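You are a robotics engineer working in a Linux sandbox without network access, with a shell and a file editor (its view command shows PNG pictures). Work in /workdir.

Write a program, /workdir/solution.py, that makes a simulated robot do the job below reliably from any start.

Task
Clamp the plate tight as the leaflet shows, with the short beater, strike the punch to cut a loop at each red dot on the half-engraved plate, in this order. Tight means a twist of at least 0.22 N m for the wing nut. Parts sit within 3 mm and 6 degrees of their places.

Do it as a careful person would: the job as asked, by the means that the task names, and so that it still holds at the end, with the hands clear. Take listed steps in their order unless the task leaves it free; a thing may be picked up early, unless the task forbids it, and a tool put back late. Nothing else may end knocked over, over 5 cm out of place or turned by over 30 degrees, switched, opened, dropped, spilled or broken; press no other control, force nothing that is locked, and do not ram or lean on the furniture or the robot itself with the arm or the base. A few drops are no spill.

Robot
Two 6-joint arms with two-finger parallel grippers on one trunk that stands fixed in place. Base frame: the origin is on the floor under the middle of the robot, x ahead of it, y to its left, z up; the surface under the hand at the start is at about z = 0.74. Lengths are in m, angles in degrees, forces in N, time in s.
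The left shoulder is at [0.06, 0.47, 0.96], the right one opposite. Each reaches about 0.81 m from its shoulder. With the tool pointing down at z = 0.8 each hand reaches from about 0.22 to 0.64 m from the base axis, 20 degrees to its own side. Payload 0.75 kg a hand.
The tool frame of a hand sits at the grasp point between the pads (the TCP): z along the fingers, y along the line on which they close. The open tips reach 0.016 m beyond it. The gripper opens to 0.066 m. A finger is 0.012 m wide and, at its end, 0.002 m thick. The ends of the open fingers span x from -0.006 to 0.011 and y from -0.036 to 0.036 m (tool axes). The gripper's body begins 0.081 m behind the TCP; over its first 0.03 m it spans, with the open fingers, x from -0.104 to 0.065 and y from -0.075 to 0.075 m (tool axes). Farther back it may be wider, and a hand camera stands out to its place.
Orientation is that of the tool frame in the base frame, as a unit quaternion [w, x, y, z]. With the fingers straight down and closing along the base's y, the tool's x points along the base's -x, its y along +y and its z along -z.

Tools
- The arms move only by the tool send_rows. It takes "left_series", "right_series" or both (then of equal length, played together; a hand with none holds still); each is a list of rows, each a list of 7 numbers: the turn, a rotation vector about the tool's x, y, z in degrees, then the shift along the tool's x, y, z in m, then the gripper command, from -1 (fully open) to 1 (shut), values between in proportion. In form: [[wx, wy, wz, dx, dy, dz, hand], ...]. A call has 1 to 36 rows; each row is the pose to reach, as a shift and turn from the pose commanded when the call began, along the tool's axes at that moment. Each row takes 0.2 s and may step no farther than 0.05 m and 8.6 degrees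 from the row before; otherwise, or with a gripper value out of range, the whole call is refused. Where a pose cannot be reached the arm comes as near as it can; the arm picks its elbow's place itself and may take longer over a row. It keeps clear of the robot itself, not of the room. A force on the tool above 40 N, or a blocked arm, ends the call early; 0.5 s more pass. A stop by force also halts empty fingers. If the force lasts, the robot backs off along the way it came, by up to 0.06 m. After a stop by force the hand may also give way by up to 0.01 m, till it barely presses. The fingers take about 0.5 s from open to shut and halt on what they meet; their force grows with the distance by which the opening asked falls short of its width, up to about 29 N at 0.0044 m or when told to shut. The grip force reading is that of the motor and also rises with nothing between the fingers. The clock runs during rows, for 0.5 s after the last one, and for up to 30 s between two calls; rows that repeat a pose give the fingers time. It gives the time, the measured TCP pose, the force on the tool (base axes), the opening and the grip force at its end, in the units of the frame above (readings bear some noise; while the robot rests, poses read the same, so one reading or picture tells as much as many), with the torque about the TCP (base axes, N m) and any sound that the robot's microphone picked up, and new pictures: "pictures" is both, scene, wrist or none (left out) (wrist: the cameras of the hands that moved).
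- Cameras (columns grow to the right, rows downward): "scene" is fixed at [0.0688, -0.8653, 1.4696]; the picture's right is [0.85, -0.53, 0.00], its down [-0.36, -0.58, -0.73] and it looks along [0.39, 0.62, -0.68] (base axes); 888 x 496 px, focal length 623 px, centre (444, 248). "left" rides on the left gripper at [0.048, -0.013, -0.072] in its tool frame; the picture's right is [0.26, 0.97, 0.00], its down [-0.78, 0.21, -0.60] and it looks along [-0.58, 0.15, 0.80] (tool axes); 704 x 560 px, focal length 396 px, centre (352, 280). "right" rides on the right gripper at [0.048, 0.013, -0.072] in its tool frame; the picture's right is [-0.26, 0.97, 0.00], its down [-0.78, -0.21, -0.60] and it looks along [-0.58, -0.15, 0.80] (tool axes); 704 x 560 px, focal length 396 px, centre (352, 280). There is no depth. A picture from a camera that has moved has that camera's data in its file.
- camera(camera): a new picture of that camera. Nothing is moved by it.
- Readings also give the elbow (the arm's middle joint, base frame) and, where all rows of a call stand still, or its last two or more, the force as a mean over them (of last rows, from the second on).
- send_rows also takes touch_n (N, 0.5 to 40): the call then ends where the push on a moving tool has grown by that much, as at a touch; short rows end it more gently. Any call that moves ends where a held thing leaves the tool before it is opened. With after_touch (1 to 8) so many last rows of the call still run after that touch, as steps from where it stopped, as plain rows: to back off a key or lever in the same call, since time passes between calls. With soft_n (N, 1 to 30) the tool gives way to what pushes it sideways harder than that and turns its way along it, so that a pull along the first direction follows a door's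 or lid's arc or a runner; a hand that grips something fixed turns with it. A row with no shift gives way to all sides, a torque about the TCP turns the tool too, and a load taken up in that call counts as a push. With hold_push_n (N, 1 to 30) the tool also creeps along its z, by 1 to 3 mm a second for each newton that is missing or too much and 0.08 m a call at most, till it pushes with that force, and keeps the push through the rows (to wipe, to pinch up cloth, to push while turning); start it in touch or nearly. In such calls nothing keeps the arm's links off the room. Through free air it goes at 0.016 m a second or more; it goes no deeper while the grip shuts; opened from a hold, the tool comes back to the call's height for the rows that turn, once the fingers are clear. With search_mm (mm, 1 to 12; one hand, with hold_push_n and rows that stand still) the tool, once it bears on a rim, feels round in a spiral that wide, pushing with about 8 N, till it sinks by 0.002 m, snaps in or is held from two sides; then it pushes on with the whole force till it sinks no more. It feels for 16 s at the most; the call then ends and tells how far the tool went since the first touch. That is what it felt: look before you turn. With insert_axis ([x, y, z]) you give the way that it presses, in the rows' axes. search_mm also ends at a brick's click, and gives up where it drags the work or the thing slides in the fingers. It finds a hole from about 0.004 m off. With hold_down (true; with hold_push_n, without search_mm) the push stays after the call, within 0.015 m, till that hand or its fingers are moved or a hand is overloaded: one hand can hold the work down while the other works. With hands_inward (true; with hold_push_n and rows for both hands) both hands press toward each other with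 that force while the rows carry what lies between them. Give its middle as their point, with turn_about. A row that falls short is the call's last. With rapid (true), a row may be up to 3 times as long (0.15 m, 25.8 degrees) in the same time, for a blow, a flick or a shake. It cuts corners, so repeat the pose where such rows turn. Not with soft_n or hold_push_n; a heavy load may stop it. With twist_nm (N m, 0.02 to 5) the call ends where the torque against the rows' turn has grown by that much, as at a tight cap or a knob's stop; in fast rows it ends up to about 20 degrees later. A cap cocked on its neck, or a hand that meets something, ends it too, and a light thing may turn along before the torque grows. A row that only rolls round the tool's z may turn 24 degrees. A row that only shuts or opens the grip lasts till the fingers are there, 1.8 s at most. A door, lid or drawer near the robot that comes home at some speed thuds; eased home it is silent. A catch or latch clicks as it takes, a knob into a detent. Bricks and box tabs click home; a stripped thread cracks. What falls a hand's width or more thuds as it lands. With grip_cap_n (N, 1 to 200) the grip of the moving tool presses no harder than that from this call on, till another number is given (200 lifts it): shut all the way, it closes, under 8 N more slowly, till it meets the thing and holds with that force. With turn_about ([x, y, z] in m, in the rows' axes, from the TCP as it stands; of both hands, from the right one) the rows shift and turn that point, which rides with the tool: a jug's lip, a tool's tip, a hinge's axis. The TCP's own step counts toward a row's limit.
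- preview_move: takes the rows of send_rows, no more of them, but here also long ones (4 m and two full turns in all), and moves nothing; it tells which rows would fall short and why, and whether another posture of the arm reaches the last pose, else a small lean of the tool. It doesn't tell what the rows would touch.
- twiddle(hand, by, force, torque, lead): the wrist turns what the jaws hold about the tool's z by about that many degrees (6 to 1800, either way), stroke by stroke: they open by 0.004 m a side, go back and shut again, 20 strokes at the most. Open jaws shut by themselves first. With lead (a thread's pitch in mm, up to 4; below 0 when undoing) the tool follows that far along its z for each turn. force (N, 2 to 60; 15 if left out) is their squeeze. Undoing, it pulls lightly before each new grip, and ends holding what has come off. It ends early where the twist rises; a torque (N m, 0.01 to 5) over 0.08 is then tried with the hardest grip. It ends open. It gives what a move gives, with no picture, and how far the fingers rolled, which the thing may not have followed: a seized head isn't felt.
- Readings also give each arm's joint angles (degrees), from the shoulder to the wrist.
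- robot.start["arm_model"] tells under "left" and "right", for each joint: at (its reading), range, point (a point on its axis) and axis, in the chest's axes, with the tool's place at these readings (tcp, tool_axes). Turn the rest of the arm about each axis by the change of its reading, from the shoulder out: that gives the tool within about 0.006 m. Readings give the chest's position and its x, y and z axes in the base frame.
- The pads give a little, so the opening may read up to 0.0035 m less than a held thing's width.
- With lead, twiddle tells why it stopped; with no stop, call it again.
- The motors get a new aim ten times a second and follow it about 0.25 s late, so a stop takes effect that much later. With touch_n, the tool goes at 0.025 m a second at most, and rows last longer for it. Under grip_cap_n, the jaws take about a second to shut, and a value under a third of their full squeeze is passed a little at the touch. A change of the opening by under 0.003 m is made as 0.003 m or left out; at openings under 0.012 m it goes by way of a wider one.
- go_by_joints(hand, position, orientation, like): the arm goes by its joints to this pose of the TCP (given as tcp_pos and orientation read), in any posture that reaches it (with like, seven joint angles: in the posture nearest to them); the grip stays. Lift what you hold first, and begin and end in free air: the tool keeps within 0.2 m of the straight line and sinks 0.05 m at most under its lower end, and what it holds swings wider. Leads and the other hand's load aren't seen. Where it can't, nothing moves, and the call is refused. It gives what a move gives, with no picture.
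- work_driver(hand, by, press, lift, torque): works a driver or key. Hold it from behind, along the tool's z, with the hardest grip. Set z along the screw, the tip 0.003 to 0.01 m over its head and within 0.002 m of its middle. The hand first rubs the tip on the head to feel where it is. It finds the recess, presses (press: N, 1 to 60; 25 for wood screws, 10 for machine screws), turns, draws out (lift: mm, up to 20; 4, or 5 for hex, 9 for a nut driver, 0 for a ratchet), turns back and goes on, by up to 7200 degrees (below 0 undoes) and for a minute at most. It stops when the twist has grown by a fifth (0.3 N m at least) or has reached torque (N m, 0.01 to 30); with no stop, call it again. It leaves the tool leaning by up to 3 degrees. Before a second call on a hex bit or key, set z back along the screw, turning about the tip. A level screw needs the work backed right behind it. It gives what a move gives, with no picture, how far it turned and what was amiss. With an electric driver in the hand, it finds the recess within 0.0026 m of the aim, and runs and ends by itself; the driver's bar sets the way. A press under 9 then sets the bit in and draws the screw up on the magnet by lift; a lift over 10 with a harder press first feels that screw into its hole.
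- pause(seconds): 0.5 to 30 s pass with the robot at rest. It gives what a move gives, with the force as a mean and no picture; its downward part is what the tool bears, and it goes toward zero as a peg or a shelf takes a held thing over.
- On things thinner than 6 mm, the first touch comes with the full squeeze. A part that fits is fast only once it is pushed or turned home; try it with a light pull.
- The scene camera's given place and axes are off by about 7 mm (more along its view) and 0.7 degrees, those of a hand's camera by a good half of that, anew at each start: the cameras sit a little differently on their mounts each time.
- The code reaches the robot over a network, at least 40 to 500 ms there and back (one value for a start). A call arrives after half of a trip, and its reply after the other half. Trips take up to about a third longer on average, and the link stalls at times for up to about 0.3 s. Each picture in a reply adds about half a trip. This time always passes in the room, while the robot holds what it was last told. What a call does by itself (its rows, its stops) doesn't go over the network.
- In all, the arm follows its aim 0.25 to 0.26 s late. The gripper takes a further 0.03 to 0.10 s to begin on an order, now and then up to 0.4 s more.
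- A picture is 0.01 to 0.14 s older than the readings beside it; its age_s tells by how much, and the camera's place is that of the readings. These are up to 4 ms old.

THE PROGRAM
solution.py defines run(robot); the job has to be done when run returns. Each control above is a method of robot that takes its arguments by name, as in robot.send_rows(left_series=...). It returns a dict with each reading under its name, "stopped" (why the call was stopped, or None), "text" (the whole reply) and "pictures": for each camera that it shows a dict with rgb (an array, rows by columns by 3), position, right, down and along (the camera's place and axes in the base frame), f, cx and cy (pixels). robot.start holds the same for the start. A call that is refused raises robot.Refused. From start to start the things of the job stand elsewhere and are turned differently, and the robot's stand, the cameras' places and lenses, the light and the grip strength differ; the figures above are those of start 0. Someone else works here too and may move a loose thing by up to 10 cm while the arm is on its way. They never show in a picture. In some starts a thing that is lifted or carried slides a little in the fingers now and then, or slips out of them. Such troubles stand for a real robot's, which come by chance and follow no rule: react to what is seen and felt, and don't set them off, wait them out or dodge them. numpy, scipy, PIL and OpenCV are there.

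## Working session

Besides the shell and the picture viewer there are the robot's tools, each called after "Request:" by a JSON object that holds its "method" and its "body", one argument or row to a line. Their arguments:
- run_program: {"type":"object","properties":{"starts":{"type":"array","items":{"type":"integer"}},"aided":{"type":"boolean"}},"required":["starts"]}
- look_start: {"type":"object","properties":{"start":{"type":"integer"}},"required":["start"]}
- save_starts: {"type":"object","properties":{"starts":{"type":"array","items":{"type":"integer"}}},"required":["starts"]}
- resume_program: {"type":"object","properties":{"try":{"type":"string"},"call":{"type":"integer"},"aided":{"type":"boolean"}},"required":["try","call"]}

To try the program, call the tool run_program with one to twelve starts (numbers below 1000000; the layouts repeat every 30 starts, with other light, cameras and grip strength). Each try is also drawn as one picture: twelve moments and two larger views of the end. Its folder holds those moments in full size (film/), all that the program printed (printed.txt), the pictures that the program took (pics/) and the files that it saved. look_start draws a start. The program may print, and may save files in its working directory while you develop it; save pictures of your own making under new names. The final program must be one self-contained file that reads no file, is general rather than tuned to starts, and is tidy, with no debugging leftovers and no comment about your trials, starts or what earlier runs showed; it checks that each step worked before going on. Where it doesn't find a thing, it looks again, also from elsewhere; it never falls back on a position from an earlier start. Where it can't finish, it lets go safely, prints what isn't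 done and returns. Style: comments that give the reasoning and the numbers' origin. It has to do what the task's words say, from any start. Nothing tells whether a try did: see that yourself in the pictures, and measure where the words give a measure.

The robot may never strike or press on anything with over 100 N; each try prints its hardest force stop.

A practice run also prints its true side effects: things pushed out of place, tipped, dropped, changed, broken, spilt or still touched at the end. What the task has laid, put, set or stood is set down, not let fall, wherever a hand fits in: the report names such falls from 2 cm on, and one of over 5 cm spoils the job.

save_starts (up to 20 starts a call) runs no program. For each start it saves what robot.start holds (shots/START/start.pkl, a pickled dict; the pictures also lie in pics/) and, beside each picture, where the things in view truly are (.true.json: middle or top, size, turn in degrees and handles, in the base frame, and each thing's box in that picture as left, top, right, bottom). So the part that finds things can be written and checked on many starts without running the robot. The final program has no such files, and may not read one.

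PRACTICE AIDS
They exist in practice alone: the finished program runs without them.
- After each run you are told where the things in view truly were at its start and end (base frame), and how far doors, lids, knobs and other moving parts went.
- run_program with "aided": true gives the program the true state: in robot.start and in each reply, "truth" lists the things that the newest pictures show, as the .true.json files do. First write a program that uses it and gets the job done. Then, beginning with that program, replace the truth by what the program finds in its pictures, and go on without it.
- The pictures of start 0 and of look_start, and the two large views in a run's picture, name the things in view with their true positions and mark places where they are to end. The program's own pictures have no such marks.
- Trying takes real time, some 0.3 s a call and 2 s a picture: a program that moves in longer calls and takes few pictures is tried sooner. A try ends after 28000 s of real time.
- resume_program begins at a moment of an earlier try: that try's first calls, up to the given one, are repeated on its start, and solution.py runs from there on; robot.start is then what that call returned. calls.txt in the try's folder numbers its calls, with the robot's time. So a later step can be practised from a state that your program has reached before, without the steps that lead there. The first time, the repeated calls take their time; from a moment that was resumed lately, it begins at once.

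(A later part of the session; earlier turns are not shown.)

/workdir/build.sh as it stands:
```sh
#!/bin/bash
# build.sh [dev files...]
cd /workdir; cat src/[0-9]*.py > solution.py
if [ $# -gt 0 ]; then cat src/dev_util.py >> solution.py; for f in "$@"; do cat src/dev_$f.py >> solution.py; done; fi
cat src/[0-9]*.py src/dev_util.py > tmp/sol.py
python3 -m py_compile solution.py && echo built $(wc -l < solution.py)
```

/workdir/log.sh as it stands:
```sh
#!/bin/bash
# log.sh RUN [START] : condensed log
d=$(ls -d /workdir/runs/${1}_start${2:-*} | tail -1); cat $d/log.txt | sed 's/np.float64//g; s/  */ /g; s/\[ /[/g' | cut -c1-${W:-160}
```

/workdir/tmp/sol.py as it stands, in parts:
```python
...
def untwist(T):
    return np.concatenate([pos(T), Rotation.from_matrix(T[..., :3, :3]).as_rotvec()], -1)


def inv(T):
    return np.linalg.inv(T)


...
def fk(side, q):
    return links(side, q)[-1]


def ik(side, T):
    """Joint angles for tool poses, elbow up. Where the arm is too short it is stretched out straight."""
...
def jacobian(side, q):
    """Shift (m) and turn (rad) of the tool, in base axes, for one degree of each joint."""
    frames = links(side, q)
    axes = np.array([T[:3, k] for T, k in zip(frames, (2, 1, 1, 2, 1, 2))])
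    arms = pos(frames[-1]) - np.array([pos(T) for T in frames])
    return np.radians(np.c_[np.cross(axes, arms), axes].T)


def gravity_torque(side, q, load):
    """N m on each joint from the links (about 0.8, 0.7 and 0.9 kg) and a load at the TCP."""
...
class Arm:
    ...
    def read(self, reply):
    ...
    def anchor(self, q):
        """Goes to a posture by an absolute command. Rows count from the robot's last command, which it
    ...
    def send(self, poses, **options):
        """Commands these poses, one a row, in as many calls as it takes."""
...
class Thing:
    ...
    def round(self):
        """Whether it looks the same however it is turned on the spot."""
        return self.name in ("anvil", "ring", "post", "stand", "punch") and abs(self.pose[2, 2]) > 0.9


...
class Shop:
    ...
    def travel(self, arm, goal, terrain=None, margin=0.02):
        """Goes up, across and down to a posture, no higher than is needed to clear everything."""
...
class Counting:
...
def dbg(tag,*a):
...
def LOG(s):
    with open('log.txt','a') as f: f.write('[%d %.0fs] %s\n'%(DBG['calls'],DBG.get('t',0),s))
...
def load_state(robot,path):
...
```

View /workdir/tmp/a.png

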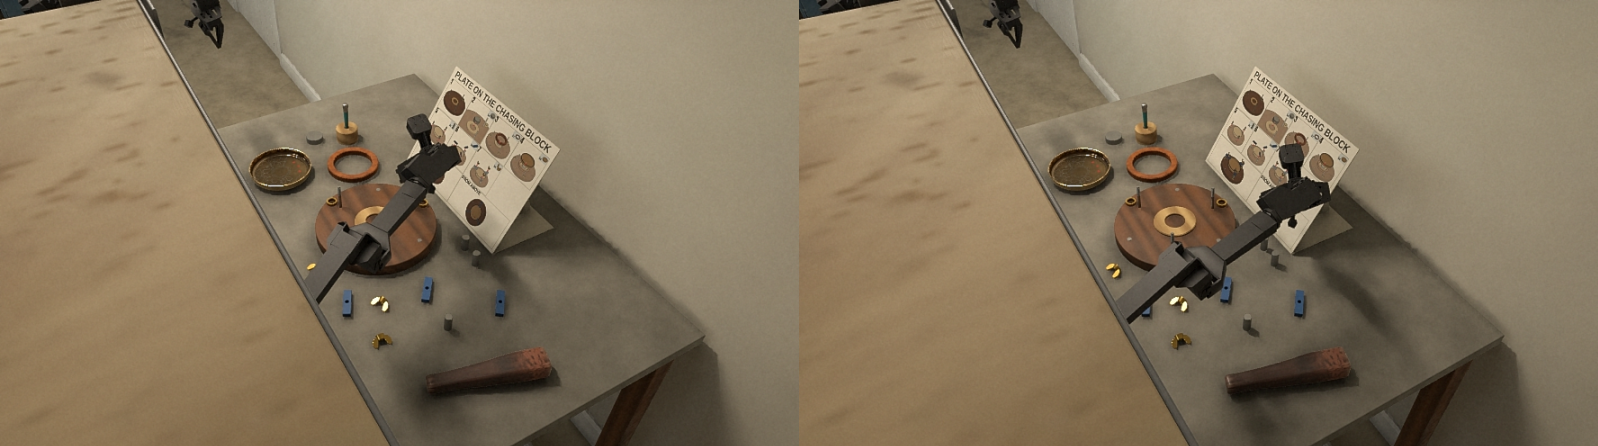

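```bash
cd /workdir; cat > src/dev_p.py <<'EOF'

import traceback
def run(robot):
    try:
        robot=Counting(robot); shop=load_state(robot,'/workdir/runs/058_start101/state_cal.pkl')
        for a in shop.arms.values(): a.read(robot.start)
        arm=shop.arms['right']; LOG(str([(j['at'],j['range']) for j in robot.start['arm_model']['right']['joints']]) if 'joints' in robot.start.get('arm_model',{}).get('right',{}) else str(robot.start.get('arm_model'))[:900])
        shop.travel(arm,np.array([26,55,30,39,67,-70.]))
        def show(tag): dbg(tag,'cmd',ik('right',arm.command).round(1),'motors',arm.motors.round(1),arm.force,np.array(arm.reply['right_ft_torque']))
        for q3 in (26,30,22):
            arm.anchor(np.array([26,58,q3,39,67,-70.])); show('start')
            for q2 in (62,64,65,66,67,68):
                T=fk('right',np.array([26,q2,q3,40.7,63.4,-70.]))
                st=untwist(inv(arm.command)@T); r=robot.preview_move(right_series=[[*np.degrees(st[3:]).tolist(),*st[:3].tolist(),-1]])
                LOG('preview %d %d: %s'%(q2,q3,r['text'].replace('\n',' | ')[:300]))
                try: arm.send([T]*3); show('rows')
                except Stopped as e: dbg('STOP',e); break
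            try: arm.anchor(np.array([26,67.5,q3,39,67,-70.])); show('anchor')
            except Stopped as e: dbg('STOP',e)
    except Exception: LOG(traceback.format_exc()); raise
EOF
./build.sh p
```

```text
built 2881
```

Request:
{"method": "resume_program", "body": {
  "try": "runs/058_start101",
  "call": 52,
  "aided": true
}}

```text
start 101: the program ran to its end; ended at 141 s after 13 calls; force stops 0; side effects: none; picture: runs/063_start101/film.png
truly, at the start (base frame, m): round anvil middle [0.522, 0.371, 0.749], turned -162.0 degrees; leather ring middle [0.566, 0.201, 0.749], turned -88.0 degrees; half-engraved plate middle [0.376, 0.269, 0.754], turned 89.0 degrees; heel post middle [0.501, -0.404, 0.76], turned -74.0 degrees; clamp strap middle [0.515, -0.294, 0.746], turned 52.0 degrees; heel post middle [0.659, -0.277, 0.76], turned 15.0 degrees; clamp strap middle [0.337, -0.241, 0.746], turned -117.0 degrees; heel post middle [0.666, -0.221, 0.76], turned -144.0 degrees; clamp strap middle [0.638, -0.407, 0.746], turned 51.0 degrees; wing nut middle [0.404, -0.278, 0.747], turned -65.0 degrees; wing nut middle [0.314, -0.115, 0.747], turned -84.0 degrees; wing nut middle [0.358, -0.368, 0.747], turned -7.0 degrees; short beater middle [0.504, -0.548, 0.762], turned -17.0 degrees
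truly, at the end (base frame, m): round anvil middle [0.522, 0.371, 0.749], turned -162.0 degrees; leather ring middle [0.566, 0.201, 0.749], turned -88.0 degrees; half-engraved plate middle [0.376, 0.269, 0.754], turned 89.0 degrees; heel post middle [0.501, -0.404, 0.76], turned -74.0 degrees; clamp strap middle [0.515, -0.294, 0.746], turned 52.0 degrees; heel post middle [0.659, -0.277, 0.76], turned 15.0 degrees; clamp strap middle [0.337, -0.241, 0.746], turned -117.0 degrees; heel post middle [0.666, -0.221, 0.76], turned -144.0 degrees; clamp strap middle [0.638, -0.407, 0.746], turned 51.0 degrees; wing nut middle [0.404, -0.278, 0.747], turned -65.0 degrees; wing nut middle [0.314, -0.115, 0.747], turned -84.0 degrees; wing nut middle [0.358, -0.368, 0.747], turned -7.0 degrees; short beater middle [0.504, -0.548, 0.762], turned -17.0 degrees; leaflet middle [0.807, -0.062, 0.873], turned -90.0 degrees; teal punch middle [0.609, 0.328, 0.806], turned -98.0 degrees; punch stand middle [0.61, 0.331, 0.761], turned -98.0 degrees
```

```bash
cd /workdir; W=420 ./log.sh 063
```

```text
[52 130s] {'left': {'at': [64.85, 42.39, 0.0, 38.11, 0.08, 100.45, 64.68], 'range': [[-175.0, 175.0], [-104.0, 70.0], [0.0, 0.0], [2.0, 178.0], [-175.0, 175.0], [-105.0, 126.0], [-175.0, 175.0]], 'point': [[0.06, 0.47, -0.048], [0.06, 0.47, 0.0], [0.06, 0.47, 0.0], [0.1647, 0.2471, 0.1814], [0.2485, 0.0685, 0.2144], [0.2904, -0.0207, 0.2309], [0.2895, -0.0192, 0.1262]], 'axis': [[0.0, 0.0, -1.0], [0.9052, 0.425, 0.0]
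[54 136s] start cmd [26.1 55.9 25.9 40.9 63.2 -69.8] motors [26.1 56.5 26.8 40.8 63.3 -70. ] [-14.4 -6.4 -2.5] [0.1 -0.11 -0.04]
[55 0s] TEXT every row is in reach
[55 0s] preview 62 26: every row is in reach
[56 0s] STOP row 1 steps farther than a row can; nothing moved
[57 137s] anchor cmd [26.1 65.3 25.9 40.9 63.2 -69.8] motors [26.1 63.8 26.3 40.6 63.3 -70. ] [-19.6 -8.2 4.4] [-0.03 -0.06 -0.03]
[58 138s] start cmd [26.1 55.9 29.9 40.9 63.2 -69.8] motors [26.1 58.9 29. 40.4 63.6 -69.5] [15.2 7.8 1. ] [-0.08 0.02 0.05]
[59 0s] TEXT every row is in reach
[59 0s] preview 62 30: every row is in reach
[60 0s] STOP row 1 steps farther than a row can; nothing moved
[61 139s] anchor cmd [26.1 65.3 29.9 40.9 63.3 -69.8] motors [26.1 65.5 29.9 40.9 63.5 -70.1] [1.3 -0.4 7.3] [-0.07 0.13 0.2 ]
[62 140s] start cmd [26.1 55.9 21.9 40.9 63.2 -69.8] motors [26. 58.9 21.3 40.5 63.5 -69.3] [-1.9 -0.9 -2.9] [0.02 -0.08 -0.06]
[63 0s] TEXT every row is in reach
[63 0s] preview 62 22: every row is in reach
[64 0s] STOP row 1 steps farther than a row can; nothing moved
[65 141s] anchor cmd [26.1 65.3 21.9 40.9 63.2 -69.8] motors [26. 62.7 22.7 40.7 63.1 -70. ] [-11.6 -6. 6.4] [-0.09 0.09 0.07]
```

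```bash
cd /workdir; cat > src/dev_p.py <<'EOF'

import traceback
def run(robot):
    try:
        robot=Counting(robot); shop=load_state(robot,'/workdir/runs/058_start101/state_cal.pkl')
        for a in shop.arms.values(): a.read(robot.start)
        arm=shop.arms['right']
        shop.travel(arm,np.array([26,55,30,39,67,-70.]))
        def show(tag):
            tau=np.degrees(jacobian('right',arm.motors)).T@np.r_[arm.force,arm.reply['right_ft_torque']]
            dbg(tag,'cmd',ik('right',arm.command).round(1)[1:3],'motors',arm.motors.round(1)[1:3],'F',arm.force,'tau',tau[1:3],'g %.1f'%gravity_torque('right',arm.q,0)[1])
        for q3,q4,q6 in ((26,40.7,-70),(22,40.7,-70),(26,0,0),(32,40.7,-70)):
            arm.anchor(np.array([26,57,q3,q4,67,q6])); show('start')
            for q2 in (58,60,61.5,63,64,65,66,67,68):
                T=fk('right',np.array([26,q2,q3,q4,63.4,q6]))
                try:
                    arm.send([T]*2); show('rows')
                    if q2>=64: arm.read(robot.pause(seconds=1.5)); show('   later')
                except Stopped as e: dbg('STOP',e); break
            try: arm.anchor(np.array([26,60,q3,q4,67,q6]))
            except Stopped as e: dbg('STOP',e)
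    except Exception: LOG(traceback.format_exc()); raise
EOF
./build.sh p
```

```text
built 2883
```

Request:
{"method": "resume_program", "body": {
  "try": "runs/058_start101",
  "call": 52,
  "aided": false
}}

```text
start 101: the program ran to its end; ended at 207 s after 57 calls; force stops 2, the hardest at 40 N; side effects: none; picture: runs/064_start101/film.png
truly, at the start (base frame, m): round anvil middle [0.522, 0.371, 0.749], turned -162.0 degrees; leather ring middle [0.566, 0.201, 0.749], turned -88.0 degrees; half-engraved plate middle [0.376, 0.269, 0.754], turned 89.0 degrees; heel post middle [0.501, -0.404, 0.76], turned -74.0 degrees; clamp strap middle [0.515, -0.294, 0.746], turned 52.0 degrees; heel post middle [0.659, -0.277, 0.76], turned 15.0 degrees; clamp strap middle [0.337, -0.241, 0.746], turned -117.0 degrees; heel post middle [0.666, -0.221, 0.76], turned -144.0 degrees; clamp strap middle [0.638, -0.407, 0.746], turned 51.0 degrees; wing nut middle [0.404, -0.278, 0.747], turned -65.0 degrees; wing nut middle [0.314, -0.115, 0.747], turned -84.0 degrees; wing nut middle [0.358, -0.368, 0.747], turned -7.0 degrees; short beater middle [0.504, -0.548, 0.762], turned -17.0 degrees
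truly, at the end (base frame, m): round anvil middle [0.522, 0.371, 0.749], turned -162.0 degrees; leather ring middle [0.566, 0.201, 0.749], turned -88.0 degrees; half-engraved plate middle [0.376, 0.269, 0.754], turned 89.0 degrees; heel post middle [0.501, -0.404, 0.76], turned -74.0 degrees; clamp strap middle [0.515, -0.294, 0.746], turned 52.0 degrees; heel post middle [0.659, -0.277, 0.76], turned 15.0 degrees; clamp strap middle [0.337, -0.241, 0.746], turned -117.0 degrees; heel post middle [0.666, -0.221, 0.76], turned -144.0 degrees; clamp strap middle [0.638, -0.407, 0.746], turned 51.0 degrees; wing nut middle [0.404, -0.278, 0.747], turned -65.0 degrees; wing nut middle [0.358, -0.368, 0.747], turned -7.0 degrees; short beater middle [0.504, -0.548, 0.762], turned -17.0 degrees; leaflet middle [0.807, -0.062, 0.873], turned -90.0 degrees; teal punch middle [0.609, 0.328, 0.806], turned -98.0 degrees; punch stand middle [0.61, 0.331, 0.761], turned -98.0 degrees
```

```bash
cd /workdir; W=150 ./log.sh 064
```

```text
[54 136s] start cmd [54.9 25.9] motors [55.5 26.9] F [-14.5 -6.4 -2.7] tau [1.05 2.2 ] g 10.2
[55 137s] rows cmd [58. 26.] motors [58.9 25.9] F [-14.1 -5.6 -1.4] tau [0.78 1.95] g 10.3
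[56 138s] rows cmd [60. 26.] motors [61.1 25.6] F [-13.7 -5.8 -1.1] tau [1.01 2.06] g 10.4
[57 139s] rows cmd [61.5 26. ] motors [62.7 25. ] F [3.7 1.9 2.7] tau [-1.86 -1.42] g 10.4
[58 140s] rows cmd [63. 26.] motors [63.6 26. ] F [-13. -5.8 0.3] tau [0.46 1.69] g 10.5
[59 141s] rows cmd [64. 26.] motors [64. 26.3] F [-7. -3.5 2.6] tau [-1.37 0.01] g 10.5
[60 143s] later cmd [64. 26.] motors [64. 26.3] F [-6.8 -3.1 2.1] tau [-1.03 0.18] g 10.5
[61 144s] rows cmd [65. 26.] motors [64.1 26.2] F [-4.5 -1.8 5.2] tau [-3.13 -1.22] g 10.5
[62 146s] later cmd [65. 26.] motors [64.1 26.3] F [-6.5 -3.6 5. ] tau [-2.79 -0.74] g 10.5
[63 147s] rows cmd [66. 26.] motors [63.7 25.8] F [-24.7 -11.5 6.3] tau [-2.78 1.25] g 10.5
[64 149s] later cmd [66. 26.] motors [63.7 25.8] F [-24.3 -12.3 6. ] tau [-2.62 1.32] g 10.5
[65 150s] rows cmd [67. 26.] motors [64.1 26.2] F [-19.4 -9.6 6.7] tau [-3.16 0.5 ] g 10.5
[66 152s] later cmd [67. 26.] motors [64.1 26.3] F [-21.2 -10.4 6.6] tau [-2.98 0.81] g 10.5
[67 153s] rows cmd [68. 26.] motors [64.5 27. ] F [-16.6 -8.3 8.7] tau [-4.46 -0.48] g 10.5
[68 155s] later cmd [68. 26.] motors [64.5 27.1] F [-18.1 -8. 8.1] tau [-3.98 -0.09] g 10.5
[70 157s] start cmd [54.9 21.9] motors [58.7 22.1] F [6.1 2.8 -2.1] tau [1.82 0.51] g 10.3
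[71 158s] rows cmd [58. 22.] motors [58.9 22.1] F [-12.6 -5.8 -1.5] tau [0.5 1.51] g 10.3
[72 159s] rows cmd [60. 22.] motors [61.2 21.1] F [-1.3 -0.4 1.9] tau [-1.17 -0.49] g 10.4
[73 160s] rows cmd [61.5 22. ] motors [62. 22.2] F [2.8 1.3 1.8] tau [-1.4 -1.15] g 10.4
[74 161s] rows cmd [63. 22.] motors [62.2 22.3] F [-2.9 -2.5 4.6] tau [-2.98 -1.31] g 10.4
[75 162s] rows cmd [64. 22.] motors [61.6 21.1] F [-17.3 -7.8 6. ] tau [-4.09 -0.63] g 10.4
[76 164s] later cmd [64. 22.] motors [61.7 21.6] F [-12.5 -6.6 6.7] tau [-4.47 -1.24] g 10.4
[77 165s] TEXT stops so far: 1, the hardest at 40 N
[77 165s] TEXT stopped in row 2 (right hand): the force on the tool passed its limit at 40 N (the readings are from after the stop); the commanded pos
[77 165s] STOP stopped in row 2 (right hand): the force on the tool passed its limit at 40 N (the readings are from after the stop); the commanded pos
[79 168s] start cmd [54.9 25.9] motors [58.3 25.3] F [16.8 8.5 0.9] tau [-0.95 -2.71] g 10.3
[80 168s] rows cmd [58. 26.] motors [59.1 27.7] F [11.2 4.6 1. ] tau [-1.22 -2.17] g 10.3
[81 170s] rows cmd [60. 26.] motors [60.9 26.1] F [-14.9 -6.7 -1.4] tau [1.87 3. ] g 10.4
[82 170s] rows cmd [61.5 26. ] motors [62. 26.3] F [-1.6 -0.9 1.2] tau [-0.63 -0.11] g 10.4
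[83 171s] rows cmd [63. 26.] motors [62.9 27.4] F [-3.7 -2. 1.4] tau [-0.51 0.26] g 10.4
[84 172s] rows cmd [64. 26.] motors [64.3 26.7] F [2.9 0.7 2.3] tau [-1.7 -1.24] g 10.5
[85 174s] later cmd [64. 26.] motors [64.3 26.8] F [2.5 0.7 3.6] tau [-2.55 -1.68] g 10.5
[86 175s] rows cmd [65. 26.] motors [64.3 26.8] F [-2.2 -0.6 3.9] tau [-2.24 -0.91] g 10.5
[87 178s] later cmd [65. 26.] motors [64.3 26.9] F [-3.2 -2. 3.8] tau [-2. -0.59] g 10.5
[88 178s] rows cmd [66. 26.] motors [64.1 26.2] F [-10.8 -5.5 5.7] tau [-2.48 0.15] g 10.5
[89 181s] later cmd [66. 26.] motors [64.1 26.3] F [-12. -6.8 6.7] tau [-2.92 0.13] g 10.5
[90 182s] rows cmd [67. 26.] motors [64.1 26.9] F [-26.3 -13.8 4.6] tau [-0.04 3.63] g 10.5
[91 184s] later cmd [67. 26.] motors [64. 26.6] F [-32.8 -15.4 5.2] tau [0.09 4.46] g 10.5
[92 185s] STOP stopped in row 2 (right hand): the force on the tool passed its limit at 40 N (the readings are from after the stop); the commanded pos
[94 187s] start cmd [54.9 31.9] motors [58.3 31.4] F [14.8 7.4 -0.2] tau [-0.16 -1.99] g 10.3
[95 188s] rows cmd [58. 32.] motors [59.3 31.9] F [7. 3. 0.8] tau [-0.69 -1.24] g 10.3
[96 189s] rows cmd [60. 32.] motors [60.5 32.6] F [-8.1 -3.2 0.9] tau [-0.15 0.95] g 10.3
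[97 190s] rows cmd [61.5 32. ] motors [61.7 32.8] F [2.7 1.3 2.4] tau [-1.69 -1.26] g 10.3
[98 191s] rows cmd [63. 32.] motors [63.5 32.9] F [-13.7 -6.6 1. ] tau [0.7 2.22] g 10.4
[99 192s] rows cmd [64. 32.] motors [64.9 32. ] F [-16.2 -7.7 1.3] tau [0.91 2.61] g 10.4
[100 194s] later cmd [64. 32.] motors [65. 31.9] F [-12.9 -5.9 1.2] tau [0.62 2.02] g 10.4
[101 195s] rows cmd [65. 32.] motors [65.8 32.2] F [-14.2 -7.6 0.7] tau [1.34 2.66] g 10.4
[102 197s] later cmd [65. 32.] motors [65.8 32. ] F [-13.2 -6.1 1.8] tau [0.43 1.96] g 10.4
[103 198s] rows cmd [66. 32.] motors [66.1 32.4] F [-0.4 -1.4 3.1] tau [-1.88 -0.89] g 10.4
[104 200s] later cmd [66. 32.] motors [66.1 32.5] F [-1.6 -1.1 3.3] tau [-1.92 -0.81] g 10.4
[105 201s] rows cmd [67. 32.] motors [65.8 31.6] F [-24. -11.2 5.7] tau [-0.75 2.76] g 10.4
[106 203s] later cmd [67. 32.] motors [65.8 31.5] F [-22.9 -11.4 5.8] tau [-0.96 2.53] g 10.4
[107 204s] rows cmd [68. 32.] motors [65.9 31.5] F [-18.4 -7.7 8.1] tau [-2.98 0.79] g 10.4
[108 206s] later cmd [68. 32.] motors [65.9 31.5] F [-18.5 -9.5 8.2] tau [-2.93 0.93] g 10.4
```

```bash
cd /workdir && wc -l src/*.py && cat build.sh
```

```text
   208 src/10_kin.py
   189 src/20_shapes.py
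   222 src/30_vision.py
   243 src/40_arm.py
   120 src/50_calib.py
   219 src/55_search.py
   254 src/60_plan.py
    52 src/65_places.py
   214 src/70_shop.py
   286 src/75_handle.py
   115 src/78_build.py
   225 src/80_screw.py
   366 src/85_strike.py
    37 src/90_run.py
     5 src/dev_a.py
     5 src/dev_b.py
    19 src/dev_c.py
    24 src/dev_close.py
    16 src/dev_d.py
    25 src/dev_e.py
    13 src/dev_f.py
    20 src/dev_g.py
    17 src/dev_h.py
    22 src/dev_p.py
    15 src/dev_r.py
    33 src/dev_survey.py
    36 src/dev_t.py
    15 src/dev_u.py
   111 src/dev_util.py
  3126 total
#!/bin/bash
# build.sh [dev files...]
cd /workdir; cat src/[0-9]*.py > solution.py
if [ $# -gt 0 ]; then cat src/dev_util.py >> solution.py; for f in "$@"; do cat src/dev_$f.py >> solution.py; done; fi
cat src/[0-9]*.py src/dev_util.py > tmp/sol.py
python3 -m py_compile solution.py && echo built $(wc -l < solution.py)
```

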